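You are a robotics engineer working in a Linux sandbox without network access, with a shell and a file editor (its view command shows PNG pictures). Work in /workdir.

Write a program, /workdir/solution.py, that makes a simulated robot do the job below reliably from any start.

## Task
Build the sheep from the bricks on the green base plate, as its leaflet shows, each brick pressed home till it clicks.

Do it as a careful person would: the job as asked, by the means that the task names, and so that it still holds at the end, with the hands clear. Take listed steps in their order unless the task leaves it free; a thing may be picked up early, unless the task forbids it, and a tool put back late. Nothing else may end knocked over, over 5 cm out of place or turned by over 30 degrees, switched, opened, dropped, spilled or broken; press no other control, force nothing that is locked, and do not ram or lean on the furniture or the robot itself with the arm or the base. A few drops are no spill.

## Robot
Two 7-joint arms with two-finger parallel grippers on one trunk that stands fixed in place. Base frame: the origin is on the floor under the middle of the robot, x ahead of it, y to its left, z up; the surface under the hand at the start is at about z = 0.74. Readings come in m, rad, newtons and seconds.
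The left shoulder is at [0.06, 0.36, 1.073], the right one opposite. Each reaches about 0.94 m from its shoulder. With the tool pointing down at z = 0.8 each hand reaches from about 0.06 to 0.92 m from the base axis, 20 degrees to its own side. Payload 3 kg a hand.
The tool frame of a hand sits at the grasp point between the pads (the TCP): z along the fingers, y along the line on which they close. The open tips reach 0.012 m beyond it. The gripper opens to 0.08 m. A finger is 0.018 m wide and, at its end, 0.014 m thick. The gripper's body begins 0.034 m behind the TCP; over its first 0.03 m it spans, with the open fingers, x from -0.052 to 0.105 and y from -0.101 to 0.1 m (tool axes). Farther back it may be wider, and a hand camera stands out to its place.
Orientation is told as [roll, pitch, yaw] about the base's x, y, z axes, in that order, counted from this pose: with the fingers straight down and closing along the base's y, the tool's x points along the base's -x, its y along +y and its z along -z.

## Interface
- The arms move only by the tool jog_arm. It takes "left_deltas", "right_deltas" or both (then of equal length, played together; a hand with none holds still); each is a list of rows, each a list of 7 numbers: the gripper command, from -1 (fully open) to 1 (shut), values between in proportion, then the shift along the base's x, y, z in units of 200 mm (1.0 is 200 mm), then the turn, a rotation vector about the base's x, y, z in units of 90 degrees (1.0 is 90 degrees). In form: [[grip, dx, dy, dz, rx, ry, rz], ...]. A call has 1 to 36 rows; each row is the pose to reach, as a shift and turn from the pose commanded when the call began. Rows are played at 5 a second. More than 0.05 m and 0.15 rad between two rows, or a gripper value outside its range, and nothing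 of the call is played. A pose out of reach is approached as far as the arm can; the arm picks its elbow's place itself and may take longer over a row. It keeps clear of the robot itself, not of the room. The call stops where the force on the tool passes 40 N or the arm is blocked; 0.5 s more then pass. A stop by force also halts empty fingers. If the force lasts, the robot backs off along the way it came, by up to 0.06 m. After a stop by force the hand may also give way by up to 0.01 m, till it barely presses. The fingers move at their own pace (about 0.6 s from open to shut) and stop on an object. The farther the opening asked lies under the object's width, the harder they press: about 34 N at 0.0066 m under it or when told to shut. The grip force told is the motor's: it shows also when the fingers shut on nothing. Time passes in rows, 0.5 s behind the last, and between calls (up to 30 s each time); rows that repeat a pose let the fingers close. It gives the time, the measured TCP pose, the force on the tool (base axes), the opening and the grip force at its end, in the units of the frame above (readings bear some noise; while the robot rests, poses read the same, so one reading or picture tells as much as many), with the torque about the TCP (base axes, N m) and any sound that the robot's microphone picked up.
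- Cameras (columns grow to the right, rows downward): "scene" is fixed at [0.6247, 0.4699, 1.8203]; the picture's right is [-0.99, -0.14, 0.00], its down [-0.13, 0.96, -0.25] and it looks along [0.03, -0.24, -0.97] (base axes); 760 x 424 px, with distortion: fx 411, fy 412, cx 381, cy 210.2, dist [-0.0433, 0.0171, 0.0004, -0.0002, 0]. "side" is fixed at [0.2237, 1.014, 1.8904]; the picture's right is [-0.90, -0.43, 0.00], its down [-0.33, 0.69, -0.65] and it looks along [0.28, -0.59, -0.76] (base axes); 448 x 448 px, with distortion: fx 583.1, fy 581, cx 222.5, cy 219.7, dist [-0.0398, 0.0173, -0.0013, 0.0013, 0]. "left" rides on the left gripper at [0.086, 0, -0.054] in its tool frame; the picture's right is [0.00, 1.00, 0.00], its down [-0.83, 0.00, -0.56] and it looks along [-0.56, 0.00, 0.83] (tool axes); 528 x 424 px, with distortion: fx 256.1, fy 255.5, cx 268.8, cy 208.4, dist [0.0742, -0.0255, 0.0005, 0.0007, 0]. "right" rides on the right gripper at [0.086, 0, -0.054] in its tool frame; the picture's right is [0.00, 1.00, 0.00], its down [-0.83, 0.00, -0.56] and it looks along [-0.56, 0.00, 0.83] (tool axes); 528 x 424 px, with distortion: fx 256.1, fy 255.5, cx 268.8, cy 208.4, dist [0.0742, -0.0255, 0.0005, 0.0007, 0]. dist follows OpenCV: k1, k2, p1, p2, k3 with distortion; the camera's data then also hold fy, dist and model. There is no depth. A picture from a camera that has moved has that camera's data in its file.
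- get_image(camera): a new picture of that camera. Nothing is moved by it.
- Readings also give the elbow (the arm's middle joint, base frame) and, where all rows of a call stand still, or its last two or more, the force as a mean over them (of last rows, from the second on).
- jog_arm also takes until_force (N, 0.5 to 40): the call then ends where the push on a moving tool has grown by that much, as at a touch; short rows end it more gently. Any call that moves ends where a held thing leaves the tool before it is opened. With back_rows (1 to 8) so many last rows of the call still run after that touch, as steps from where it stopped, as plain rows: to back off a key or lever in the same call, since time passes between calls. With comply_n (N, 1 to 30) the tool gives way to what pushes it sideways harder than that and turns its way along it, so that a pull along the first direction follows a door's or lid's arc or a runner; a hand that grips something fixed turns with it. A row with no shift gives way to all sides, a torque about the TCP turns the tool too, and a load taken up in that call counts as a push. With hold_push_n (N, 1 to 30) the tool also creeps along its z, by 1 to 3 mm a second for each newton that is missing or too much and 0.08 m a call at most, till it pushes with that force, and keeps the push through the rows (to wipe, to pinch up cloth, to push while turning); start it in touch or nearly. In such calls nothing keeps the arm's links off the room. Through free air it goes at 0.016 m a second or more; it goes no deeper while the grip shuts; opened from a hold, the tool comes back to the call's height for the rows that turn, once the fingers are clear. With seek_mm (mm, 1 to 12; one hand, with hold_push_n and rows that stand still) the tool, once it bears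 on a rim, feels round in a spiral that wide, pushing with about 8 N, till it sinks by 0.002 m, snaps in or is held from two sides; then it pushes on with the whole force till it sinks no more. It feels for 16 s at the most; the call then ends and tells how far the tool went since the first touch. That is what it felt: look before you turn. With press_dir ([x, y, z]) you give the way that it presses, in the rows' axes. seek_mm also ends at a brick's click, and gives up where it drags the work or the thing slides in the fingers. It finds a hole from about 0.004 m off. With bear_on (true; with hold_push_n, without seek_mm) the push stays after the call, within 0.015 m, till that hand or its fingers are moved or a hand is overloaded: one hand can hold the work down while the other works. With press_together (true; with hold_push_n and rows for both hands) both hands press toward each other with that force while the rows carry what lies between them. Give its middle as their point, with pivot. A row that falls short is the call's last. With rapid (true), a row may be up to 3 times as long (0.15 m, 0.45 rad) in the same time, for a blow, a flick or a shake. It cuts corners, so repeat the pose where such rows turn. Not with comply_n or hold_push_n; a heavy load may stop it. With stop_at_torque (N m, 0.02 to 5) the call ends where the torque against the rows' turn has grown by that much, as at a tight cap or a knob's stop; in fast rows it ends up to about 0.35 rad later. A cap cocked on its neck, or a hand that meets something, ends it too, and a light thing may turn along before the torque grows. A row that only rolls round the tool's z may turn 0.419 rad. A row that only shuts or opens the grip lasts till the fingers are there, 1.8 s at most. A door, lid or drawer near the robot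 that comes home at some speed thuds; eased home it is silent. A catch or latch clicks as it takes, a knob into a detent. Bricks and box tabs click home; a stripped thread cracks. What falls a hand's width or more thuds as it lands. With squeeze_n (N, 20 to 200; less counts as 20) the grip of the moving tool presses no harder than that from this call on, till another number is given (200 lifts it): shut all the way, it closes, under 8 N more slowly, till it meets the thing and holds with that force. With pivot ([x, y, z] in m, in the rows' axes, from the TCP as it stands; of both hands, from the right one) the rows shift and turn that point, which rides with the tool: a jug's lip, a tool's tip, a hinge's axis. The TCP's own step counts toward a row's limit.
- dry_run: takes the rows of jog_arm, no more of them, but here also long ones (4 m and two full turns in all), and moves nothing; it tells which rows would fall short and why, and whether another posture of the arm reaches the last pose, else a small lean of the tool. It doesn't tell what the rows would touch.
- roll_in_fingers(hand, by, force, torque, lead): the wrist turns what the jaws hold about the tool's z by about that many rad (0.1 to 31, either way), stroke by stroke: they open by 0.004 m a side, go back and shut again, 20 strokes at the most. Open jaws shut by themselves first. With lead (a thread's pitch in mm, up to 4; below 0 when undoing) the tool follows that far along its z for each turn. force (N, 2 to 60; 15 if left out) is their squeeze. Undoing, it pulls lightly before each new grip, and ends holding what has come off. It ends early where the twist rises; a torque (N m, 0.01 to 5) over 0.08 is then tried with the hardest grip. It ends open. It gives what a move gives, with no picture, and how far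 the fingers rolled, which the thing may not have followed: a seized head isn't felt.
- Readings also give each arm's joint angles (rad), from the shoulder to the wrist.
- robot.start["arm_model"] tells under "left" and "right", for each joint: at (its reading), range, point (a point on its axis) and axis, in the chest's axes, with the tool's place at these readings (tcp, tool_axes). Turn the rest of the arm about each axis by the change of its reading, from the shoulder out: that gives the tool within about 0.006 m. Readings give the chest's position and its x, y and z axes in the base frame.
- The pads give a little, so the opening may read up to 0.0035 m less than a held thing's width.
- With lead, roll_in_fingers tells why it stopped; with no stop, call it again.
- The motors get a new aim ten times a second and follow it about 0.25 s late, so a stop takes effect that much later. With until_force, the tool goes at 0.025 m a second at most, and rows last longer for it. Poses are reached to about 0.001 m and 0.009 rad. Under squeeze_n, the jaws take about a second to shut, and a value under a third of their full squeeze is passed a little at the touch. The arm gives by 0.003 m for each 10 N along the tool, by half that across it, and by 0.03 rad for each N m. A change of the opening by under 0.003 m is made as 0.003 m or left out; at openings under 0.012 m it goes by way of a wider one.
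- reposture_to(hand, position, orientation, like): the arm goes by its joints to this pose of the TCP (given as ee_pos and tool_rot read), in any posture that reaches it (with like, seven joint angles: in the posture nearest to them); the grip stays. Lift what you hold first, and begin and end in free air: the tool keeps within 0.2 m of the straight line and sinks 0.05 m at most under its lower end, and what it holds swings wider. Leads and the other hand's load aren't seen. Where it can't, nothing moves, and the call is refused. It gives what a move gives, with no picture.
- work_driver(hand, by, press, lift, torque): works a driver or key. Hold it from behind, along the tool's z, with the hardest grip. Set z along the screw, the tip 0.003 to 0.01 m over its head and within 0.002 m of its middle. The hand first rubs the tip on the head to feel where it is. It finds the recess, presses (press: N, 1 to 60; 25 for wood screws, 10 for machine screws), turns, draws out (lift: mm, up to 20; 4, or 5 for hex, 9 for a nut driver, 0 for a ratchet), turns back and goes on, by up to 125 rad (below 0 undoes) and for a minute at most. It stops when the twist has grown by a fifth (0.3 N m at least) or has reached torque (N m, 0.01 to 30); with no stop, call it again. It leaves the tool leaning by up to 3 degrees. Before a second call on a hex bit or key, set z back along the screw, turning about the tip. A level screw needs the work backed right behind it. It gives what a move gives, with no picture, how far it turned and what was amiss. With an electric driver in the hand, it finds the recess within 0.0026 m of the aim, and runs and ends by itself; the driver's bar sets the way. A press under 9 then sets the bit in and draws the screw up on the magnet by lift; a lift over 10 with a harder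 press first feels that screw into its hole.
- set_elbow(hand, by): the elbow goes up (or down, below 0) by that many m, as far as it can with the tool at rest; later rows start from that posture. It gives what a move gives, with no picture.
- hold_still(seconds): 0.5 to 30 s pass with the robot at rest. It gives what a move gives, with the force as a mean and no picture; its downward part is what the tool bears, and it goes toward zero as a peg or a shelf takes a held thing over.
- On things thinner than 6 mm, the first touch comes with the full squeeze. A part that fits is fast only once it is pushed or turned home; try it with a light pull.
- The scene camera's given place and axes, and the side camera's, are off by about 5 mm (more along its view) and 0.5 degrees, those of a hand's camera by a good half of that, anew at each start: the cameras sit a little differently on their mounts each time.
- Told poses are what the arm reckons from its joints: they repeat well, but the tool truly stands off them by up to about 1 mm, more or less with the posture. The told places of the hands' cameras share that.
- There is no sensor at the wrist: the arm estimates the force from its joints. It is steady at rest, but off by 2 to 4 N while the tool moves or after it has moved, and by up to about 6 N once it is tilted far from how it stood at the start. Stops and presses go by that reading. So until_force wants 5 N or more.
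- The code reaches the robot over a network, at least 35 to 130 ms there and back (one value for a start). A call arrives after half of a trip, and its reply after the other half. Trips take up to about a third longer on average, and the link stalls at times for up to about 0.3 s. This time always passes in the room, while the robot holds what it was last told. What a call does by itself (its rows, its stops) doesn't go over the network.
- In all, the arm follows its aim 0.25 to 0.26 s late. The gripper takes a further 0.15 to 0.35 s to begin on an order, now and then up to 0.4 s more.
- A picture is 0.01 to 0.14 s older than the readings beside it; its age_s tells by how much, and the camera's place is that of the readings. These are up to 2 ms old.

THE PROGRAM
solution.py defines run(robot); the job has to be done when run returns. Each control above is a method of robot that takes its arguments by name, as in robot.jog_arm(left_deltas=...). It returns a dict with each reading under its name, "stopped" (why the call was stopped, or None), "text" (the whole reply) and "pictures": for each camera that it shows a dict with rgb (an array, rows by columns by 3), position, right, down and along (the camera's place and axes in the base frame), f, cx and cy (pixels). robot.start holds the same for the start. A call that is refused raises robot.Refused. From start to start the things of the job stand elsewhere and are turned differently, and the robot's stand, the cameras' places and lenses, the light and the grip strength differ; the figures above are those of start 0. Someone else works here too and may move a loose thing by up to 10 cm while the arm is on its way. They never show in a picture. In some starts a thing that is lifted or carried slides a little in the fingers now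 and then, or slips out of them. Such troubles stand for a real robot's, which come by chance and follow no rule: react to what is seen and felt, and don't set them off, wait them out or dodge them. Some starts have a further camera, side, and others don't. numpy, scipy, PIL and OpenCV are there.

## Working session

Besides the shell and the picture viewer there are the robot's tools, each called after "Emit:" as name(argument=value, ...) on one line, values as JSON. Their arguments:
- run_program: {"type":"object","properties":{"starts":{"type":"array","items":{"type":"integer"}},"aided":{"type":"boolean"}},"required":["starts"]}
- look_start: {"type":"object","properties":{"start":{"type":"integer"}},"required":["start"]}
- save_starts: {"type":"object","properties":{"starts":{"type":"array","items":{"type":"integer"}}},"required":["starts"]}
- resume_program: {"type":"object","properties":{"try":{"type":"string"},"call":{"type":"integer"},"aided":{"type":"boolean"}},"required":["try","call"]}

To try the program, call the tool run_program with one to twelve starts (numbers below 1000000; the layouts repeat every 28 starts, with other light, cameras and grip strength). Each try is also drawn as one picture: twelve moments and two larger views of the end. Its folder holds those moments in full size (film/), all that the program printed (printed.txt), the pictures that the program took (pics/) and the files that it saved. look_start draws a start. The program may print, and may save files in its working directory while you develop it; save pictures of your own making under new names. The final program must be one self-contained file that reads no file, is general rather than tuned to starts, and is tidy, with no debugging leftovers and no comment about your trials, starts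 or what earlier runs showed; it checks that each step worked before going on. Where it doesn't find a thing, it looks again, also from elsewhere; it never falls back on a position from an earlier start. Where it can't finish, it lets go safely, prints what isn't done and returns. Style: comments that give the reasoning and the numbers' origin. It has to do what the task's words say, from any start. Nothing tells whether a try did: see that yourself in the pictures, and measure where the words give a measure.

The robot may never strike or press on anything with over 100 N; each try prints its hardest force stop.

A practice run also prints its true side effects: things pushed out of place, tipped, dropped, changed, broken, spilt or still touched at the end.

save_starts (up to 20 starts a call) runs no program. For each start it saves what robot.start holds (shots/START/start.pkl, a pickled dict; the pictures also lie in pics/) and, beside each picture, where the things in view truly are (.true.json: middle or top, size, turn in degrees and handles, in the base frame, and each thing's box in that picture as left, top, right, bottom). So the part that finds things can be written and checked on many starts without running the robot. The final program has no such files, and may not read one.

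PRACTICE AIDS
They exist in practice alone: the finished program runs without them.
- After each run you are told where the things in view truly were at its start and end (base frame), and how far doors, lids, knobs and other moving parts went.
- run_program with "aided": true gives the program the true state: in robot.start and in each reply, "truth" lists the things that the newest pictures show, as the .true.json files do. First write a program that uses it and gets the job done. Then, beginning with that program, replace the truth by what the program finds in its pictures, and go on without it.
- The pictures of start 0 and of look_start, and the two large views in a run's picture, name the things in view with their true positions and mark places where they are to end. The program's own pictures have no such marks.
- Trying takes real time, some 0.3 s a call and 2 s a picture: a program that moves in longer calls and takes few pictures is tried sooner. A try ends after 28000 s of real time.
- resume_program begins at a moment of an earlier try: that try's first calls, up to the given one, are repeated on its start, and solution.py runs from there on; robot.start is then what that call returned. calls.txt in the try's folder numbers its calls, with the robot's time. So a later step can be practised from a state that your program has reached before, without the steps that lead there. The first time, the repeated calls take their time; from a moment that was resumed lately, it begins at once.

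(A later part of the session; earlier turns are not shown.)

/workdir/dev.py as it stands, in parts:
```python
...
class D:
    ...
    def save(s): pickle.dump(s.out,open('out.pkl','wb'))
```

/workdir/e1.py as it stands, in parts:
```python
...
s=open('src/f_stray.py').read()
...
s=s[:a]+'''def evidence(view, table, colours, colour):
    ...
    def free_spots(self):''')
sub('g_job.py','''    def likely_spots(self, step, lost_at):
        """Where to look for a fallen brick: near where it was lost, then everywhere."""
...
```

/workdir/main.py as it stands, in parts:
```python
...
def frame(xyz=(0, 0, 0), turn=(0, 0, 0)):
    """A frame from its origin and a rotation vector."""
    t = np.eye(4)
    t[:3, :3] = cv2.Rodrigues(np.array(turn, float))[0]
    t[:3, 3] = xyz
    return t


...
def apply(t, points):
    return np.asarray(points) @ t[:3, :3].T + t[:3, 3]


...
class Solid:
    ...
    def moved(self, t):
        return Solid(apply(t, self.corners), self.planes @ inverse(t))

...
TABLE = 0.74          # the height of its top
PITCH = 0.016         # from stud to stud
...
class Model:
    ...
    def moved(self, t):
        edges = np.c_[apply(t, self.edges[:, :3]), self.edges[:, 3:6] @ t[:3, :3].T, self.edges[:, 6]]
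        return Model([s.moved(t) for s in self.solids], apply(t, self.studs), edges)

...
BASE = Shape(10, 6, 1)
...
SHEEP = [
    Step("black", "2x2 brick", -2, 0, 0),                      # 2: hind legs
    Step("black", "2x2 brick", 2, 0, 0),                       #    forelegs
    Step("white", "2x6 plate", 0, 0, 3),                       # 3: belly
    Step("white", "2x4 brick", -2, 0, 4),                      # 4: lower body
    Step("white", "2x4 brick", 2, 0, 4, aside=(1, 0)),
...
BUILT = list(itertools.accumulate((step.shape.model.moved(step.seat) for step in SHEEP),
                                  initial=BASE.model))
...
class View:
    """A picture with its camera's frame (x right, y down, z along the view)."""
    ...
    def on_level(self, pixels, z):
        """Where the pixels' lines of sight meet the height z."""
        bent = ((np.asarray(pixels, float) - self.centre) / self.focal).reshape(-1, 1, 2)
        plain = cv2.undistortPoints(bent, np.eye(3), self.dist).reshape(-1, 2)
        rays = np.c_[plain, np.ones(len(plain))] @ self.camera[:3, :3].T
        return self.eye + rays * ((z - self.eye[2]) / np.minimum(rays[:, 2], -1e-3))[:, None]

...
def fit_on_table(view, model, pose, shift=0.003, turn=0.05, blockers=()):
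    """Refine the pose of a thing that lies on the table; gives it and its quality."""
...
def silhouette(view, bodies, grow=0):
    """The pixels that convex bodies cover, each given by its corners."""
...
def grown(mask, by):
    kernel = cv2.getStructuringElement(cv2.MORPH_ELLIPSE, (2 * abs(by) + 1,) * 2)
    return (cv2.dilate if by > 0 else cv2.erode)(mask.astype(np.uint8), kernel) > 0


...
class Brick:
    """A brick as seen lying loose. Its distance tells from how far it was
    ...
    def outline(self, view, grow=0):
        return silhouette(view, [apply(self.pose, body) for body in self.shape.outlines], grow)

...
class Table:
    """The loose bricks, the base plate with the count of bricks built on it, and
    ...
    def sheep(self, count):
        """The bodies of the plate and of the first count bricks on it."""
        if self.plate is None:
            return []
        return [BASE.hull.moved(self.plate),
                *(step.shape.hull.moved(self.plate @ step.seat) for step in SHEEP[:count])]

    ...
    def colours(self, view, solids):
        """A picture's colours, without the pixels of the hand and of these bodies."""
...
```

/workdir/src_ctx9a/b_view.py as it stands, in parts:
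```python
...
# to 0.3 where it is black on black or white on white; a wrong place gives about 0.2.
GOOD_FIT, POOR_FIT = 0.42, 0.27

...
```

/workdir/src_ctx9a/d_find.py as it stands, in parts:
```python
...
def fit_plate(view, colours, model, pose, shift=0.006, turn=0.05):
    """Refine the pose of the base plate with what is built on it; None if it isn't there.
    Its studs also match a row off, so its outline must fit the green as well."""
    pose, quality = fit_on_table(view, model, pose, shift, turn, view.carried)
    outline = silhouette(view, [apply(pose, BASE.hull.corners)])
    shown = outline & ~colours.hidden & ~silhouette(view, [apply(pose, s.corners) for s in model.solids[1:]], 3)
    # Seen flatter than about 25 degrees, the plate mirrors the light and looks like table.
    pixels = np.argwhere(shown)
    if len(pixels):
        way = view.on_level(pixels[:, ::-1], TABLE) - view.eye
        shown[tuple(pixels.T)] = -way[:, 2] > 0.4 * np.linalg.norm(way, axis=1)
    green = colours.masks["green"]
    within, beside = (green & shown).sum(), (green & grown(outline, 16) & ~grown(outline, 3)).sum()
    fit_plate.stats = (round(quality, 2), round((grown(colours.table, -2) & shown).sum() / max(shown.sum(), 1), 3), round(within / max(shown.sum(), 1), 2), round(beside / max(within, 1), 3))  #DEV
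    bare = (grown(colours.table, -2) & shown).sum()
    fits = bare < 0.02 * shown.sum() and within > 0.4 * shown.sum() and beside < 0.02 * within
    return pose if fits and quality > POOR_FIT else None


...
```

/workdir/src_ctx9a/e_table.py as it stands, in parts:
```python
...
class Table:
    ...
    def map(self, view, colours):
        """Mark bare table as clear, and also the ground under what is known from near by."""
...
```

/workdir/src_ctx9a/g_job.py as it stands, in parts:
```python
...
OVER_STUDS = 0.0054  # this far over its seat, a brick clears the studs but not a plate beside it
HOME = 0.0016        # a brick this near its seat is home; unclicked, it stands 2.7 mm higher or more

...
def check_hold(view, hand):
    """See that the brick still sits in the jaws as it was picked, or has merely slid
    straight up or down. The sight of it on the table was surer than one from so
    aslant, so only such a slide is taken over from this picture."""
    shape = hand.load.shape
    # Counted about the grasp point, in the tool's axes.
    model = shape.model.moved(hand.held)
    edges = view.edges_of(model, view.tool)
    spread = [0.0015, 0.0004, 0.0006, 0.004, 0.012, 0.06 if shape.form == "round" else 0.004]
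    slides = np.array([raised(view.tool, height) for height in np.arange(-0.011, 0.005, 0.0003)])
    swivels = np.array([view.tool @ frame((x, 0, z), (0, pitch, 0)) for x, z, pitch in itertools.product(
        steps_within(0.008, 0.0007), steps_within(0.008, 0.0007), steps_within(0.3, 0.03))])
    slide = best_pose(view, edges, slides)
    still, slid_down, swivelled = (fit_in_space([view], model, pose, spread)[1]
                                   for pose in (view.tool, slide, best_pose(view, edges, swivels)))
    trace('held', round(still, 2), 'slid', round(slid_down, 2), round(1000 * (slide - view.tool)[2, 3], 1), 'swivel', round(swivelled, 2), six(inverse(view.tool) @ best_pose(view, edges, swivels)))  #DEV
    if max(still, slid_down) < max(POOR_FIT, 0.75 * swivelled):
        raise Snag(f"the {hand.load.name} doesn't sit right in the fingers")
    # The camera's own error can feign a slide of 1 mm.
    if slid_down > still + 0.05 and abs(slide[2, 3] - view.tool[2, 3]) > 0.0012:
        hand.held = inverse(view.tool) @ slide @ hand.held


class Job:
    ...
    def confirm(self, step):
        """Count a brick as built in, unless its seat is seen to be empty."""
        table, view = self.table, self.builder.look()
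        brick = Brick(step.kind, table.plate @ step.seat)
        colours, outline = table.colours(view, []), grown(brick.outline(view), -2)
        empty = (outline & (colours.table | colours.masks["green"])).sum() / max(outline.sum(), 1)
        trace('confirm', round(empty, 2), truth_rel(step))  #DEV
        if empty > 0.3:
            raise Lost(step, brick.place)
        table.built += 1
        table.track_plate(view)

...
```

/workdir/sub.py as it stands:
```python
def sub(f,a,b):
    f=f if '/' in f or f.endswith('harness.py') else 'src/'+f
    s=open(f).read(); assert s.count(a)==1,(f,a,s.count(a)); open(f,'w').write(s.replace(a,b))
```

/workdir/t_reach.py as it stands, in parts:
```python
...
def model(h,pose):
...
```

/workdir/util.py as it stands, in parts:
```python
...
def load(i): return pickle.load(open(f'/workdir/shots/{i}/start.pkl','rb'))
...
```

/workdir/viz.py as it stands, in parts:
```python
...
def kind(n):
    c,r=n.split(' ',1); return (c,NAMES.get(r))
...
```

```bash
cd /workdir && cat > t_conf.py <<'EOF'
# confirm statistics: t_conf.py RUNGLOB  -> for each confirm picture: table share, green share, edge quality at seat (and for the NEXT seat = empty)
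import sys,glob,re,pickle
exec(open('main.py').read())
rows=[]
for d in sorted(glob.glob(f'runs/{sys.argv[1]}')):
    try: T=pickle.load(open(d+'/table.pkl','rb'))
    except Exception: continue
    for l in open(d+'/log.txt'):
        m=re.match(r'\[\d+ v(\d+)\] confirm ([\d.]+)',l)
        if not m: continue
        v=pickle.load(open(f'{d}/v{int(m[1]):03d}.pkl','rb'))
        view=View(v['pic'],v['tool'],v['mount'],v['opening'])
        t=Table(); t.plate=v['plate']; t.built=v['built']; t.heights=T['heights']; step=SHEEP[t.built]
        b=Brick(step.kind,t.plate@step.seat); c=t.colours(view,[]); o=grown(b.outline(view),-2)
        tab=(o&c.table).sum()/o.sum(); gr=(o&c.masks['green']).sum()/o.sum(); own=(o&c.masks[step.kind[0]]).sum()/o.sum()
        p,q=fit_on_table(view,step.shape.model,b.pose,0.004,0.05,t.sheep(t.built)[1:])
        rows.append((d[5:],int(m[1]),t.built,round(float(tab),2),round(float(gr),2),round(float(own),2),round(q,2)))
pickle.dump(rows,open('conf.pkl','wb'))
for k in range(15):
    R=[r for r in rows if r[2]==k]; A=np.array([r[3:] for r in R])
    print(k,SHEEP[k].name,len(R),'table',np.percentile(A[:,0],[50,90,100]),'green',np.percentile(A[:,1],[50,90,100]),'own',np.percentile(A[:,2],[0,10,50]),'q',np.percentile(A[:,3],[0,10,50]))
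print([r for r in rows if r[3]+r[4]>0.15])
EOF
time python t_conf.py '0[23][059]_*' 2>&1 | tail -20
python - <<'EOF'
import pickle,numpy as np
from PIL import Image
v=pickle.load(open('/workdir/runs/030_start56/v025.pkl','rb')); Image.fromarray(np.asarray(v['pic']['rgb'],np.uint8)).resize((1056,848)).save('/workdir/o_conf.png')
EOF
```

```text
0 black 2x2 brick 40 table [0.   0.   0.01] green [0.09  0.281 0.3  ] own [0.52  0.699 0.91 ] q [0.33  0.428 0.535]
1 black 2x2 brick 42 table [0. 0. 0.] green [0.18 0.29 0.31] own [0.46  0.701 0.82 ] q [0.34  0.411 0.55 ]
2 white 2x6 plate 39 table [0. 0. 0.] green [0. 0. 0.] own [0.9   0.938 1.   ] q [0.49  0.538 0.77 ]
3 white 2x4 brick 39 table [0.   0.   0.02] green [0.   0.   0.04] own [0.83  0.956 1.   ] q [0.47  0.582 0.75 ]
4 white 2x4 brick 39 table [0. 0. 0.] green [0. 0. 0.] own [0.91  0.968 1.   ] q [0.47  0.534 0.77 ]
5 white slope 39 table [0. 0. 0.] green [0. 0. 0.] own [0.81  0.908 0.99 ] q [0.58 0.61 0.72]
6 white 2x4 brick 38 table [0. 0. 0.] green [0. 0. 0.] own [0.86  0.901 1.   ] q [0.52  0.584 0.78 ]
7 white 2x2 brick 36 table [0.   0.   0.01] green [0.   0.   0.06] own [0.91  0.945 1.   ] q [0.52 0.57 0.76]
8 white 2x4 plate 35 table [0. 0. 0.] green [0. 0. 0.] own [0.84  0.912 1.   ] q [0.51 0.58 0.75]
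9 red 2x2 plate 35 table [0. 0. 0.] green [0.   0.   0.08] own [0.56 0.75 0.89] q [0.51  0.564 0.78 ]
10 black 2x3 brick 34 table [0.    0.017 0.06 ] green [0.   0.   0.01] own [0.84  0.898 0.99 ] q [0.54 0.61 0.76]
11 black 1x4 plate 34 table [0.005 0.02  0.03 ] green [0.   0.   0.01] own [0.82  0.963 0.99 ] q [0.49 0.54 0.7 ]
12 black slope 34 table [0.   0.06 0.08] green [0. 0. 0.] own [0.68  0.863 0.94 ] q [0.4   0.496 0.77 ]
13 white 1x2 brick 34 table [0.   0.   0.01] green [0. 0. 0.] own [0.46  0.566 0.955] q [0.46  0.589 0.73 ]
14 yellow round brick 32 table [0. 0. 0.] green [0.01 0.01 0.01] own [0.95 0.98 0.99] q [0.49  0.555 0.695]
[('020_start0', 21, 0, 0.0, 0.29, 0.71, 0.61), ('020_start0', 25, 1, 0.0, 0.29, 0.71, 0.58), ('020_start15', 25, 0, 0.01, 0.27, 0.69, 0.72), ('020_start15', 29, 1, 0.0, 0.27, 0.73, 0.56), ('020_start2', 23, 0, 0.0, 0.17, 0.83, 0.43), ('020_start2', 27, 1, 0.0, 0.24, 0.76, 0.44), ('020_start25', 37, 1, 0.0, 0.22, 0.78, 0.56), ('020_start6', 21, 0, 0.0, 0.26, 0.74, 0.43), ('020_start6', 32, 1, 0.0, 0.23, 0.77, 0.41), ('025_start15', 26, 0, 0.0, 0.29, 0.63, 0.7), ('025_start15', 31, 1, 0.0, 0.28, 0.72, 0.62), ('025_start2', 23, 0, 0.0, 0.25, 0.75, 0.43), ('025_start44', 26, 1, 0.0, 0.22, 0.78, 0.67), ('025_start47', 21, 0, 0.0, 0.24, 0.76, 0.59), ('025_start47', 26, 1, 0.0, 0.28, 0.72, 0.63), ('029_start2', 23, 0, 0.0, 0.21, 0.79, 0.41), ('029_start36', 22, 0, 0.0, 0.29, 0.71, 0.55), ('029_start36', 26, 1, 0.0, 0.29, 0.71, 0.63), ('029_start69', 21, 0, 0.0, 0.27, 0.73, 0.61), ('029_start69', 25, 1, 0.0, 0.3, 0.7, 0.6), ('029_start73', 21, 0, 0.0, 0.27, 0.73, 0.52), ('029_start73', 26, 1, 0.0, 0.25, 0.75, 0.55), ('029_start76', 21, 0, 0.0, 0.22, 0.78, 0.55), ('029_start76', 25, 1, 0.0, 0.21, 0.79, 0.56), ('029_start79', 31, 1, 0.0, 0.25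, 0.75, 0.54), ('030_start56', 21, 0, 0.0, 0.27, 0.67, 0.65), ('030_start56', 25, 1, 0.0, 0.31, 0.65, 0.65), ('030_start56', 32, 1, 0.0, 0.31, 0.69, 0.62), ('030_start56', 39, 1, 0.0, 0.27, 0.73, 0.59), ('030_start61', 24, 1, 0.0, 0.21, 0.79, 0.48), ('030_start62', 24, 0, 0.0, 0.3, 0.7, 0.43), ('030_start62', 40, 1, 0.0, 0.3, 0.7, 0.44), ('030_start66', 21, 0, 0.0, 0.19, 0.81, 0.6), ('030_start66', 25, 1, 0.0, 0.26, 0.74, 0.63), ('030_start82', 21, 0, 0.0, 0.17, 0.83, 0.45), ('030_start82', 25, 1, 0.0, 0.27, 0.73, 0.49), ('030_start83', 25, 0, 0.0, 0.28, 0.52, 0.67), ('030_start83', 29, 1, 0.0, 0.28, 0.46, 0.72)]
real	0m26.345s
user	0m24.644s
sys	0m1.903s
```

View /workdir/o_conf.png

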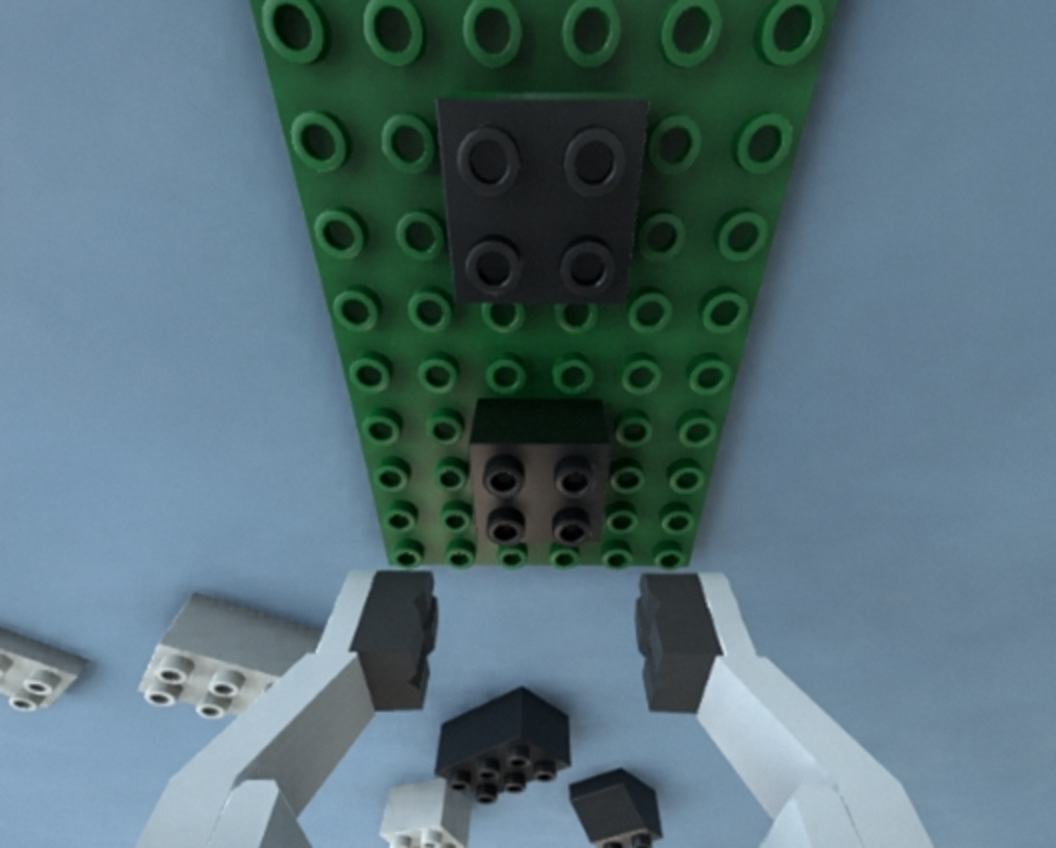

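```bash
cd /workdir && cat > t_margin.py <<'EOF'
import sys,glob,re,numpy as np
H=[];Hv=[];P=[];E=[];T=[];C=[];S=[];F=[]
for run in sys.argv[1:]:
  for d in sorted(glob.glob(f'runs/{run}_*')):
    step=-1; last=None
    for l in open(d+'/log.txt'):
        tag=(d[5:].replace('start',''),l[1:].split(']')[0]); m=l.split('] ',1)[-1].split()
        if not m: continue
        if m[0]=='=====': step=int(m[1])
        if m[0]=='hover' and m[2]=='True': Hv.append((float(m[1]),step,*tag))
        if m[0]=='held': a,b,c=float(m[1]),float(m[3]),float(m[6]); H.append((max(a,b),round(max(a,b)/max(c,.01),2),step,*tag))
        if m[0]=='plate': P.append((*map(float,m[1:5]),step,*tag))
        if m[0]=='eased':
            h=float(re.search(r'to home \[([^\]]*)\]',l)[1].split()[2]); o=float(re.search(r' o ([\d.]+)',l)[1])
            (T if o<0.004 else E).append((h,'click' in l,step,*tag))
        if m[0]=='caught': C.append((float(m[1]),step,*tag))
        if m[0]=='fallen': F.append((float(m[1]),float(l.split('[')[-1].strip(']\n')),step,*tag))
print('hover',len(Hv),sorted(Hv)[:8])
print('held q',len(H),sorted(H)[:10]); print('held ratio',sorted(H,key=lambda r:r[1])[:12])
print('plate q',len(P),sorted(P)[:6]); print('bare',sorted(P,key=lambda r:-r[1])[:8]); print('within',sorted(P,key=lambda r:r[2])[:6]); print('beside',sorted(P,key=lambda r:-r[3])[:6])
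ok=[e for e in E if e[1]]; print('clicked h',len(ok),np.percentile([e[0] for e in ok],[0,1,10,50,90,99,100]),sorted(ok)[-6:]); print('unclicked',sorted(e[0] for e in E if not e[1]))
print('tamp',sorted(T)); print('caught',sorted(c[0] for c in C)); print('fallen',sorted(f[:2] for f in F))
EOF
python t_margin.py 026 029 030
```

```text
hover 494 [(0.55, 11, '030_62', '435 v82'), (0.55, 14, '026_2', '420 v77'), (0.56, 14, '026_2', '450 v81'), (0.56, 14, '026_2', '680 v113'), (0.56, 14, '029_77', '471 v83'), (0.57, 5, '029_74', '189 v41'), (0.57, 11, '026_38', '321 v62'), (0.57, 14, '026_2', '649 v109')]
held q 898 [(0.31, 1.24, 12, '030_62', '469 v87'), (0.32, 1.0, 1, '030_62', '141 v33'), (0.32, 1.0, 1, '030_62', '156 v36'), (0.33, 1.14, 0, '026_36', '81 v21'), (0.33, 1.32, 1, '030_62', '170 v39'), (0.35, 0.8, 0, '030_82', '66 v20'), (0.35, 0.97, 12, '030_62', '473 v88'), (0.35, 1.06, 0, '029_36', '81 v21'), (0.35, 1.17, 1, '030_62', '112 v27'), (0.36, 1.0, 0, '030_62', '89 v23')]
held ratio [(0.44, 0.57, 10, '030_67', '340 v63'), (0.64, 0.76, 3, '030_80', '155 v37'), (0.58, 0.77, 5, '026_38', '187 v39'), (0.55, 0.77, 3, '029_2', '167 v34'), (0.35, 0.8, 0, '030_82', '66 v20'), (0.62, 0.81, 5, '026_25', '202 v40'), (0.58, 0.81, 5, '026_38', '191 v40'), (0.43, 0.81, 13, '030_82', '430 v87'), (0.6, 0.82, 3, '029_2', '171 v35'), (0.45, 0.82, 13, '030_56', '577 v108'), (0.65, 0.82, 3, '030_80', '151 v36'), (0.63, 0.83, 5, '026_25', '206 v41')]
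plate q 1380 [(0.35, 0.047, 0.72, 0.0, 14, '026_2', '606 v103'), (0.36, 0.0, 0.88, 0.0, 14, '030_70', '470 v83'), (0.37, 0.0, 0.95, 0.0, 14, '030_70', '475 v84'), (0.37, 0.0, 0.95, 0.0, 14, '030_70', '484 v85'), (0.37, 0.0, 0.98, 0.0, 1, '026_38', '91 v24'), (0.37, 0.003, 0.81, 0.0, 14, '030_70', '500 v88')]
bare [(0.43, 0.057, 0.72, 0.0, 14, '026_2', '519 v91'), (0.38, 0.056, 0.72, 0.0, 14, '026_2', '634 v107'), (0.4, 0.055, 0.71, 0.0, 14, '026_2', '547 v95'), (0.42, 0.052, 0.72, 0.0, 14, '026_2', '692 v115'), (0.38, 0.05, 0.71, 0.0, 14, '026_2', '662 v111'), (0.38, 0.049, 0.71, 0.0, 14, '026_2', '435 v79'), (0.39, 0.049, 0.71, 0.0, 14, '026_2', '463 v83'), (0.4, 0.049, 0.71, 0.0, 14, '026_2', '575 v99')]
within [(0.62, 0.0, 0.6, 0.0, 7, '030_82', '250 v51'), (0.58, 0.0, 0.61, 0.0, 9, '030_82', '298 v59'), (0.55, 0.002, 0.62, 0.0, 7, '030_82', '259 v52'), (0.6, 0.0, 0.62, 0.0, 9, '030_82', '294 v58'), (0.62, 0.0, 0.63, 0.0, 7, '030_82', '246 v50'), (0.57, 0.002, 0.63, 0.0, 9, '030_82', '307 v60')]
beside [(0.63, 0.0, 0.97, 0.0, 0, '026_2', '49 v18'), (0.82, 0.0, 0.98, 0.0, 0, '026_2', '73 v21'), (0.68, 0.0, 0.98, 0.0, 0, '026_2', '77 v22'), (0.71, 0.0, 0.98, 0.0, 0, '026_2', '86 v23'), (0.71, 0.0, 0.97, 0.0, 1, '026_2', '97 v25'), (0.61, 0.002, 0.95, 0.0, 1, '026_2', '101 v26')]
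clicked h 417 [-1.4   -0.6   -0.2    0.1    0.4    0.984  1.8  ] [(0.9, True, 14, '026_40', '469 v85'), (1.0, True, 12, '030_62', '479 v88'), (1.2, True, 1, '030_59', '116 v28'), (1.2, True, 9, '030_59', '397 v76'), (1.3, True, 7, '026_40', '281 v51'), (1.8, True, 13, '030_82', '438 v87')]
unclicked [-0.1, 2.9, 3.5, 3.8, 3.8, 3.8, 3.8, 3.9, 3.9, 3.9, 3.9, 3.9, 4.0, 4.0, 4.0, 4.0, 4.0, 4.0, 4.0, 4.0, 4.0, 4.0, 4.0, 4.1, 4.1, 4.1, 4.1, 4.2, 4.3, 4.3, 4.3, 4.3, 4.3, 4.4, 4.5, 4.6, 6.1, 6.2]
tamp [(0.5, False, 13, '030_82', '453 v87'), (1.2, False, 1, '030_56', '126 v31'), (1.3, False, 1, '030_56', '158 v38')]
caught [-0.09, -0.09, -0.06, -0.04, -0.03, -0.03, -0.03, -0.03, -0.03, -0.03, -0.02, -0.01, -0.01, 0.0, -0.0, 0.0, 0.0, 0.02, 0.02, 0.02, 0.03, 0.03, 0.03, 0.04, 0.04, 0.04, 0.05, 0.05, 0.05, 0.07, 0.07, 0.07, 0.08, 0.08, 0.09, 0.11, 0.11, 0.72]
fallen [(0.17, 0.05), (0.27, -0.09), (0.47, 0.55), (0.47, 0.55), (0.47, 0.57), (0.47, 0.86), (0.48, 0.73), (0.48, 0.86), (0.49, 1.28), (0.52, 1.01), (0.55, -0.22), (0.58, 1.03), (0.63, 1.2), (0.64, 0.91), (0.66, 1.25)]
```

```bash
cd /workdir && cat > t_bare.py <<'EOF'
import sys,glob,re,pickle
exec(open('main.py').read())
def stats(view,colours,model,pose):
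    outline = silhouette(view, [apply(pose, BASE.hull.corners)])
    shown = outline & ~colours.hidden & ~silhouette(view, [apply(pose, s.corners) for s in model.solids[1:]], 3)
    pixels = np.argwhere(shown)
    way = view.on_level(pixels[:, ::-1], TABLE) - view.eye
    shown[tuple(pixels.T)] = -way[:, 2] > 0.4 * np.linalg.norm(way, axis=1)
    green = colours.masks["green"]
    within, beside = (green & shown).sum(), (green & grown(outline, 16) & ~grown(outline, 3)).sum()
    return [(grown(colours.table,-e)&shown).sum()/max(shown.sum(),1) for e in (2,4,6,8)]+[within/max(shown.sum(),1),beside/max(within,1)]
pos=[];neg=[];tags=[]
rng=np.random.default_rng(0)
for d in sorted(glob.glob('runs/026_start2')+glob.glob('runs/029*')+glob.glob('runs/030*')):
    T=pickle.load(open(d+'/table.pkl','rb'))
    for l in open(d+'/log.txt'):
        m=re.match(r'\[\d+ v(\d+)\] plate ([\d.]+) ([\d.]+)',l)
        if not m: continue
        v=pickle.load(open(f'{d}/v{int(m[1]):03d}.pkl','rb'))
        if float(m[3])<0.003 and v['built']<14 and rng.random()>0.12: continue
        view=View(v['pic'],v['tool'],v['mount'],v['opening'])
        if v['load'] is not None: view.carried=[SHEEP[v['load']].shape.hull.moved(v['tool']@v['held'])]
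        t=Table(); t.plate=v['plate']; t.built=v['built']+(v['load'] is None and v['opening']<0.078); t.heights=T['heights']
        c=t.colours(view,[]); model=BUILT[t.built]
        pose,q=fit_on_table(view,model,t.plate,0.006,0.05,view.carried)
        pos.append(stats(view,c,model,pose)); tags.append((d[5:],int(m[1]),t.built))
        neg.append([stats(view,c,model,pose@frame((x*PITCH,y*PITCH,0))) for x,y in ((1,0),(-1,0),(0,1),(0,-1))])
pos=np.array(pos);neg=np.array(neg); pickle.dump((pos,neg,tags),open('bare.pkl','wb'))
np.set_printoptions(precision=3)
print(len(pos),'pos max',pos.max(0),'min within',pos[:,4].min())
for i in np.argsort(-pos[:,0])[:6]: print(tags[i],pos[i])
for k,e in enumerate((2,4,6,8)):
    print(e,'neg rejected', ((neg[...,k]>=0.02)|(neg[...,5]>=0.02)|(neg[...,4]<0.4)).mean(), 'by bare alone',(neg[...,k]>=0.02).mean())
print('by beside alone',(neg[...,5]>=0.02).mean())
EOF
time python t_bare.py
python - <<'EOF'
import pickle,numpy as np
from PIL import Image
ims=[np.asarray(pickle.load(open(f'/workdir/runs/{r}.pkl','rb'))['pic']['rgb'],np.uint8) for r in ('030_start62/v087','030_start62/v033')]
Image.fromarray(np.hstack(ims)).resize((1584,636)).save('/workdir/o_dark.png')
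EOF
```

```text
205 pos max [0.029 0.004 0.    0.    0.983 0.   ] min within 0.6978033810703134
('029_start2', 83, 15) [0.029 0.004 0.    0.    0.702 0.   ]
('030_start83', 28, 1) [0.013 0.004 0.    0.    0.815 0.   ]
('030_start80', 85, 15) [0.011 0.003 0.    0.    0.766 0.   ]
('029_start69', 93, 15) [0.009 0.002 0.    0.    0.756 0.   ]
('030_start62', 98, 15) [0.009 0.001 0.    0.    0.941 0.   ]
('029_start36', 20, 0) [0.008 0.002 0.    0.    0.875 0.   ]
2 neg rejected 0.9792682926829268 by bare alone 0.751219512195122
4 neg rejected 0.974390243902439 by bare alone 0.7073170731707317
6 neg rejected 0.9670731707317073 by bare alone 0.6902439024390243
8 neg rejected 0.9573170731707317 by bare alone 0.6573170731707317
by beside alone 0.8048780487804879
real	0m38.490s
user	0m47.093s
sys	0m2.755s
```

View /workdir/o_dark.png

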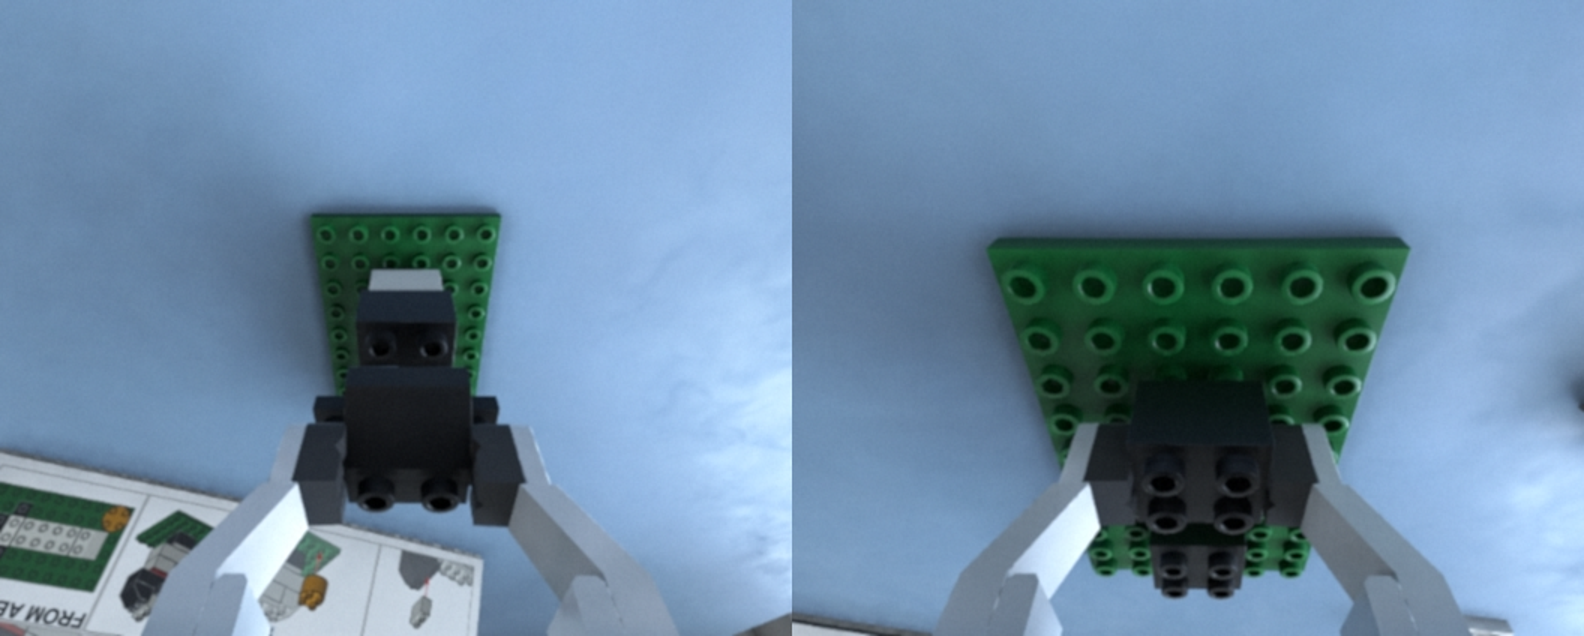

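```bash
cd /workdir && grep -B1 "doesn't sit right" runs/02[0-9]*/log.txt runs/03*/log.txt | grep held | cut -c6-140; echo; python - <<'EOF'
import glob,re
for d in sorted(glob.glob('runs/02[569]*')+glob.glob('runs/03*')):
    L=open(d+'/log.txt').read().splitlines()
    for i,l in enumerate(L):
        m=l.split('] ',1)[-1].split()
        if m and m[0]=='held':
            a,b,c=float(m[1]),float(m[3]),float(m[6])
            if c-max(a,b)>0.11 or abs(float(m[4]))>1.2 and b>a+0.05:
                nxt=next((x for x in L[i:] if 'eased' in x or 'SNAG' in x),'')
                h=re.search(r'to home \[([^\]]*)\]',nxt)
                print(d[5:].replace('start',''),l.split('] ')[0][1:],' '.join(m[1:]),'->',(h[1].split()[2], 'click' in nxt) if h else nxt[-30:])
EOF
```

```text
022_start12/log.txt-[172 v35] held 0.55 slid 0.56 -0.2 swivel 0.75 0.00 0.00 0.70 | -0 30 0
025_start15/log.txt-[199 v41] held 0.47 slid 0.56 -1.7 swivel 0.87 -0.70 -0.00 2.10 | -0 60 0
025_start35/log.txt-[151 v32] held 0.36 slid 0.37 -4.4 swivel 0.74 0.70 0.00 0.70 | -0 90 -0
030_start67/log.txt-[340 v63] held 0.44 slid 0.44 0.1 swivel 0.77 -1.40 -0.00 1.40 | 0 30 0

025_15 199 v41 0.47 slid 0.56 -1.7 swivel 0.87 -0.70 -0.00 2.10 | -0 60 0 -> esn't sit right in the fingers
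025_2 260 v50 0.39 slid 0.75 -1.7 swivel 0.67 1.40 0.00 0.00 | 0 -30 0 -> ('0.6', True)
025_2 307 v58 0.2 slid 0.64 -1.4 swivel 0.63 0.00 -0.00 1.40 | 0 0 0 -> ('0.2', True)
025_2 552 v100 0.22 slid 0.6 -1.7 swivel 0.58 1.40 -0.00 0.00 | -0 -60 0 ->  base plate isn't where it was
025_35 124 v28 0.37 slid 0.83 -2.9 swivel 0.83 0.00 0.00 2.80 | 0 0 0 -> ('-1.4', True)
025_35 151 v32 0.36 slid 0.37 -4.4 swivel 0.74 0.70 0.00 0.70 | -0 90 -0 -> esn't sit right in the fingers
025_35 308 v55 0.29 slid 0.65 -2.6 swivel 0.68 0.00 -0.00 2.80 | 0 30 -0 -> ('-0.2', True)
025_4 278 v53 0.34 slid 0.64 -1.4 swivel 0.78 0.70 0.00 1.40 | 0 30 0 -> ('0.8', True)
025_50 166 v33 0.52 slid 0.73 1.3 swivel 0.63 0.00 0.00 0.00 | 0 30 0 -> ('5.', False)
026_2 237 v46 0.3 slid 0.77 -3.5 swivel 0.77 0.00 0.00 3.50 | 0 0 0 -> ('-0.2', True)
026_2 547 v95 0.44 slid 0.58 -1.4 swivel 0.57 3.50 0.00 -2.10 | 0 -60 -0 ->  base plate isn't where it was
026_25 202 v40 0.62 slid 0.62 0.4 swivel 0.77 -1.40 -0.00 0.70 | -0 60 -0 -> ('0.2', True)
026_25 206 v41 0.63 slid 0.63 0.4 swivel 0.76 -1.40 -0.00 0.70 | -0 60 -0 -> ('0.2', True)
026_36 243 v47 0.45 slid 0.77 -1.7 swivel 0.77 0.70 0.00 2.10 | 0 30 0 -> ('0.5', True)
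026_36 457 v84 0.35 slid 0.41 1.9 swivel 0.46 0.70 0.00 -1.40 | -0 60 -0 -> ('6.2', False)
026_38 187 v39 0.58 slid 0.58 0.4 swivel 0.75 0.00 0.00 0.00 | -0 90 -0 -> ('0.3', True)
026_38 191 v40 0.58 slid 0.58 0.4 swivel 0.72 0.00 0.00 0.00 | 0 90 -0 -> ('0.3', True)
026_38 355 v67 0.31 slid 0.73 -2.3 swivel 0.73 0.00 0.00 2.10 | 0 0 0 -> ('0.1', True)
026_40 273 v51 0.4 slid 0.81 1.3 swivel 0.71 0.70 0.00 -2.10 | 0 -30 -0 -> ('1.3', True)
029_2 167 v34 0.55 slid 0.55 0.4 swivel 0.71 0.70 0.00 0.00 | 0 60 0 -> ('2.9', False)
029_2 171 v35 0.6 slid 0.47 0.4 swivel 0.73 0.70 0.00 0.00 | 0 60 0 -> ('2.9', False)
029_73 106 v24 0.26 slid 0.54 -2.9 swivel 0.51 1.40 0.00 1.40 | -0 -30 -0 -> ('0.5', True)
029_74 77 v22 0.3 slid 0.58 -2.3 swivel 0.49 1.40 -0.00 0.70 | -0 -30 -0 -> ('0.4', True)
029_79 250 v45 0.63 slid 0.63 0.4 swivel 0.76 0.00 0.00 0.00 | -0 90 -0 -> ('0.3', True)
029_79 254 v46 0.62 slid 0.61 0.4 swivel 0.74 0.00 0.00 0.00 | -0 90 0 -> ('0.3', True)
030_59 385 v75 0.49 slid 0.76 1.3 swivel 0.77 -0.70 -0.00 -0.70 | 0 0 0 -> ('1.2', True)
030_61 240 v48 0.3 slid 0.63 -2.6 swivel 0.65 1.40 -0.00 1.40 | 0 -30 0 -> ('0.3', True)
030_61 264 v52 0.31 slid 0.72 -1.7 swivel 0.71 -0.70 0.00 2.10 | 0 0 0 -> ('-0.5', True)
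030_62 469 v87 0.14 slid 0.31 -3.8 swivel 0.25 0.00 0.00 4.20 | 0 -30 0 -> ('1.', True)
030_67 340 v63 0.44 slid 0.44 0.1 swivel 0.77 -1.40 -0.00 1.40 | 0 30 0 -> esn't sit right in the fingers
030_80 151 v36 0.62 slid 0.65 -0.2 swivel 0.79 -0.70 -0.00 1.40 | -0 60 -0 -> ('0.5', True)
030_80 155 v37 0.64 slid 0.64 0.1 swivel 0.84 0.00 0.00 0.70 | -0 60 -0 -> ('0.5', True)
030_80 478 v84 0.26 slid 0.57 -2.3 swivel 0.61 2.10 0.00 0.70 | -0 -30 0 -> ('0.4', True)
030_82 430 v87 0.35 slid 0.43 1.9 swivel 0.53 0.70 0.00 -2.10 | 0 -90 0 -> ('1.8', True)
```

```bash
cd /workdir && python - <<'EOF'
from sub import sub
sub('d_find.py','''    bare = (grown(colours.table, -2) & shown).sum()
''','''    # Patches of glare fit between the studs; true table is wider than that.
    bare = (grown(colours.table, -4) & shown).sum()
''')
sub('d_find.py','''round((grown(colours.table, -2) & shown).sum() / max(shown.sum(), 1), 3)''','''round((grown(colours.table, -4) & shown).sum() / max(shown.sum(), 1), 3)''')
sub('g_job.py','''HOME = 0.0016        # a brick this near its seat is home; unclicked, it stands 2.7 mm higher or more''',
'''HOME = 0.002         # a brick this near its seat is home; on top of the studs it stands 4 mm high''')
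sub('g_job.py','''    if max(still, slid_down) < max(POOR_FIT, 0.75 * swivelled):''','''    # Black between the dark pads shows few edges, so the fits are held against each other.
    if max(still, slid_down) < max(CHANCE_FIT, swivelled - 0.22):''')
sub('b_view.py','''GOOD_FIT, POOR_FIT = 0.42, 0.27''','''GOOD_FIT, POOR_FIT, CHANCE_FIT = 0.42, 0.27, 0.2''')
sub('g_job.py','''        if empty > 0.3:''','''        # A black wall mirrors the green plate, and makes up a third of the outline.
        if empty > 0.5:''')
EOF
./build.sh && python -m py_compile solution.py; tail -3 exp4.py; cat exp4.py | head -60
```

```text
_run=drops

SEED=1; BUILTS=[2,4,6,9,12]; DROPS=8; MODES=["sheep","sheep","table","sheep"]

# injected drops from a half-built state
def drops(robot):
    job=Job(robot); t=job.table; 
    job.persist(job.prepare); rng=np.random.default_rng(int(t.plate[0,3]*100)+SEED)
    for step in SHEEP[:rng.choice(BUILTS)]: job.persist(job.add,step)
    kinds=[s for s in SHEEP[t.built:]]; rng.shuffle(kinds)
    for n,step in enumerate((kinds*8)[:DROPS]):
        mode=MODES[n%len(MODES)]
        trace('##### drop',n,step.name,mode,'built',t.built)
        def drop():
            b=job.loose(step)[0]
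            if not job.fetching_grasp(b,step): return
            job.pick(job.hover(b,step,job.fetching_grasp),step); h=job.active
            if h is not job.builder: job.lay_down(h); raise Snag('again')
            for _ in range(200):
                if mode=='table':
                    spot,yaw=resting_place(h,job.builder,t); z=rng.uniform(0.07,0.14); pose=np.array([*spot[:2],TABLE+z,rng.uniform(-3,3),rng.uniform(0.7,1.3)])
                elif mode=='brick':
                    o=t.bricks[rng.integers(len(t.bricks))]; pose=np.array([*(o.place[:2]+rng.normal(0,.015,2)),TABLE+0.075,rng.uniform(-3,3),0])
                else:
                    p=apply(t.plate,(rng.uniform(-.07,.07),rng.uniform(-.03,.03),0)); top=BUILT[t.built].studs[:,2].max()
                    pose=np.array([*p[:2],TABLE+top+0.04,yaw_of(t.plate)+np.pi*rng.integers(2)+rng.normal(0,.4),0])
                if h.reaches(pose,0.02) and h.reaches(pose+0.05*UP,0.02) and not t.obstacles().lift_needed(apply(tool_frame(pose),h.points()),0.005): break
            job.travel(h,pose); h.load=None; h.set_opening(0.08); h.move(h.aim+0.03*UP)
            job.fallen=Lost(step,pose[:3])
        try:
            job.persist(drop)
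            def after():
                if job.fallen: raise Snag('begin')
            job.persist(after); trace('##### OK')
        except Snag as e: trace('##### FAILED',e); job.fallen=None; break
    job.leave()
_run=drops

SEED=1; BUILTS=[2,4,6,9,12]; DROPS=8; MODES=["sheep","sheep","table","sheep"]
```

```bash
cd /workdir && ls *.png | head -50; ls runs/030_start62/film; python - <<'EOF'
import pickle,glob,numpy as np
from PIL import Image
# contact sheet of the pictures of one run that may show the leaflet close up
fs=sorted(glob.glob('runs/030_start62/v*.pkl'))[:24]
ims=[np.asarray(pickle.load(open(f,'rb'))['pic']['rgb'],np.uint8)[::2,::2] for f in fs]
Image.fromarray(np.vstack([np.hstack(ims[i:i+6]) for i in range(0,24,6)])).save('o_sheet.png')
EOF
```

```text
o_conf.png
o_dark.png
00_0s.png
01_40s.png
02_70s.png
03_109s.png
04_135s.png
05_190s.png
06_235s.png
07_325s.png
08_404s.png
09_556s.png
10_653s.png
11_754s.png
```

```bash
cd /workdir && cat > t_leaf.py <<'EOF'
# rectify the leaflet from the best hand pictures, and show the finished sheep from the last pictures
import glob,pickle
exec(open('main.py').read())
from PIL import Image
best=[]
for f in sorted(glob.glob('runs/030_start62/v*.pkl')+glob.glob('runs/030_start56/v*.pkl')+glob.glob('runs/030_start57/v*.pkl')):
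    v=pickle.load(open(f,'rb')); rgb=np.asarray(v['pic']['rgb'],np.int16)
    w=((rgb.min(2)>150)&(np.ptp(rgb,axis=2)<25)&(rgb[...,2]-rgb[...,0]<12))
    g=((rgb[...,1]>rgb[...,0]+20)&(rgb[...,1]>rgb[...,2]+15))
    best.append((w[:330].mean()*min(g.mean(),0.04),f))
best.sort(reverse=True); print(best[:6])
ims=[np.rot90(np.asarray(pickle.load(open(f,'rb'))['pic']['rgb'],np.uint8),2) for _,f in best[:4]]
Image.fromarray(np.vstack([np.hstack(ims[:2]),np.hstack(ims[2:])])).resize((1584,1272),Image.LANCZOS).save('o_leaf.png')
EOF
python t_leaf.py; ls -d */ | head -30
```

```text
[(np.float64(0.006794536271808998), 'runs/030_start56/v111.pkl'), (np.float64(0.004822706172556757), 'runs/030_start56/v004.pkl'), (np.float64(0.004590693741317353), 'runs/030_start56/v003.pkl'), (np.float64(0.00421831955922865), 'runs/030_start56/v056.pkl'), (np.float64(0.003819329660238751), 'runs/030_start56/v064.pkl'), (np.float64(0.0036051423324150594), 'runs/030_start56/v055.pkl')]
__pycache__/
pics/
runs/
shots/
src/
src_ctx4/
src_ctx9a/
start0/
```

View /workdir/o_leaf.png

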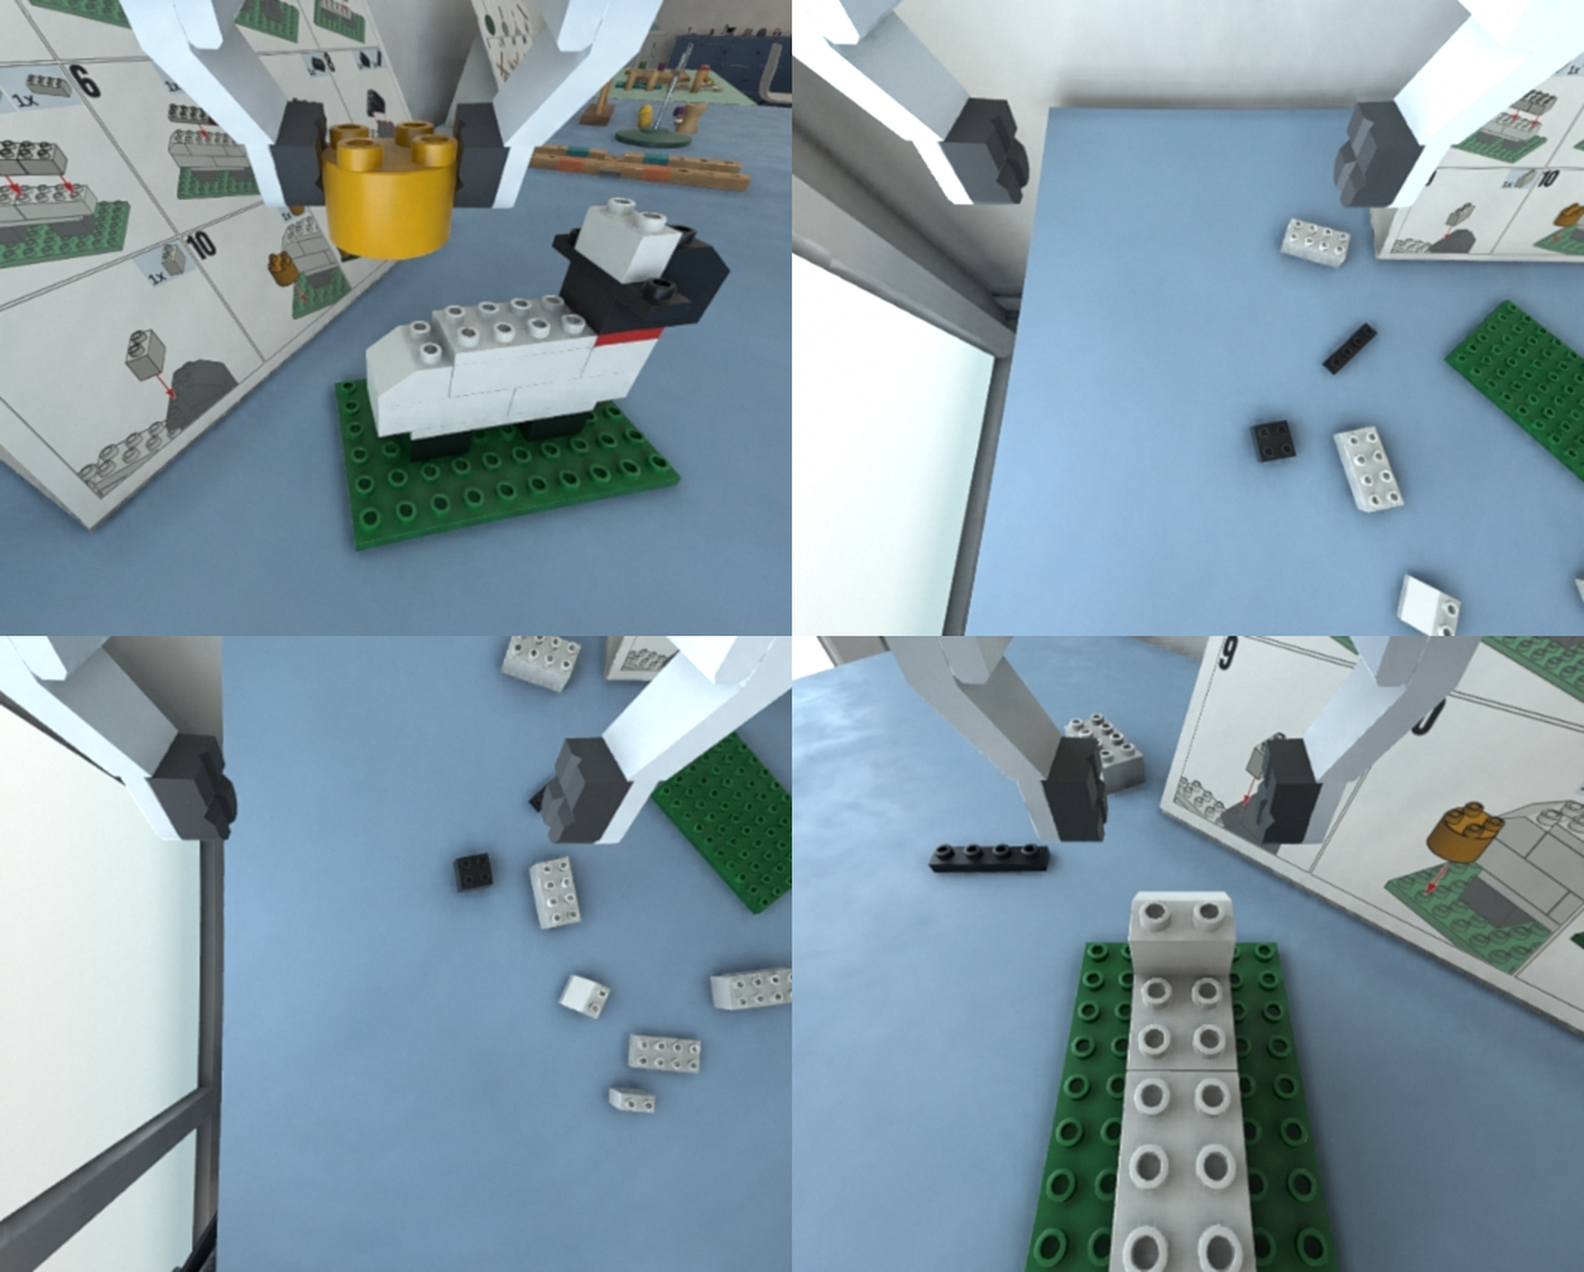

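```bash
cd /workdir && ls runs | head -12; for d in runs/00[1-5]*; do echo $d $(ls $d/pics 2>/dev/null | grep png | wc -l) $(ls $d | tr '\n' ' '); done; ls pics | head; ls /tmp/*.png 2>/dev/null | head -60
```

```text
003_start19
004_start0
005_start0
006_start0
007_start15
008_start1
008_start18
009_start15
010_start13
011_start1
011_start19
011_start22
runs/003_start19 4 pics
runs/004_start0 17 calls.txt film film.png leaf.pkl pics printed.txt solution.py
runs/005_start0 15 calls.txt film film.png out.pkl pics printed.txt solution.py
a.png
b.png
leaf0.png
leaf1.png
leaf2.png
m_scene_0.png
m_scene_1.png
m_scene_2.png
```

```bash
cd /workdir && ls pics | tr '\n' ' '; python -c "
from PIL import Image; import glob
for f in glob.glob('pics/leaf*')+glob.glob('pics/*rect*'): print(f, Image.open(f).size)"
```

```text
a.png b.png leaf0.png leaf1.png leaf2.png m_scene_0.png m_scene_1.png m_scene_2.png pics/leaf2.png (1920, 1680)
pics/leaf1.png (1920, 1680)
pics/leaf0.png (1920, 1680)
```

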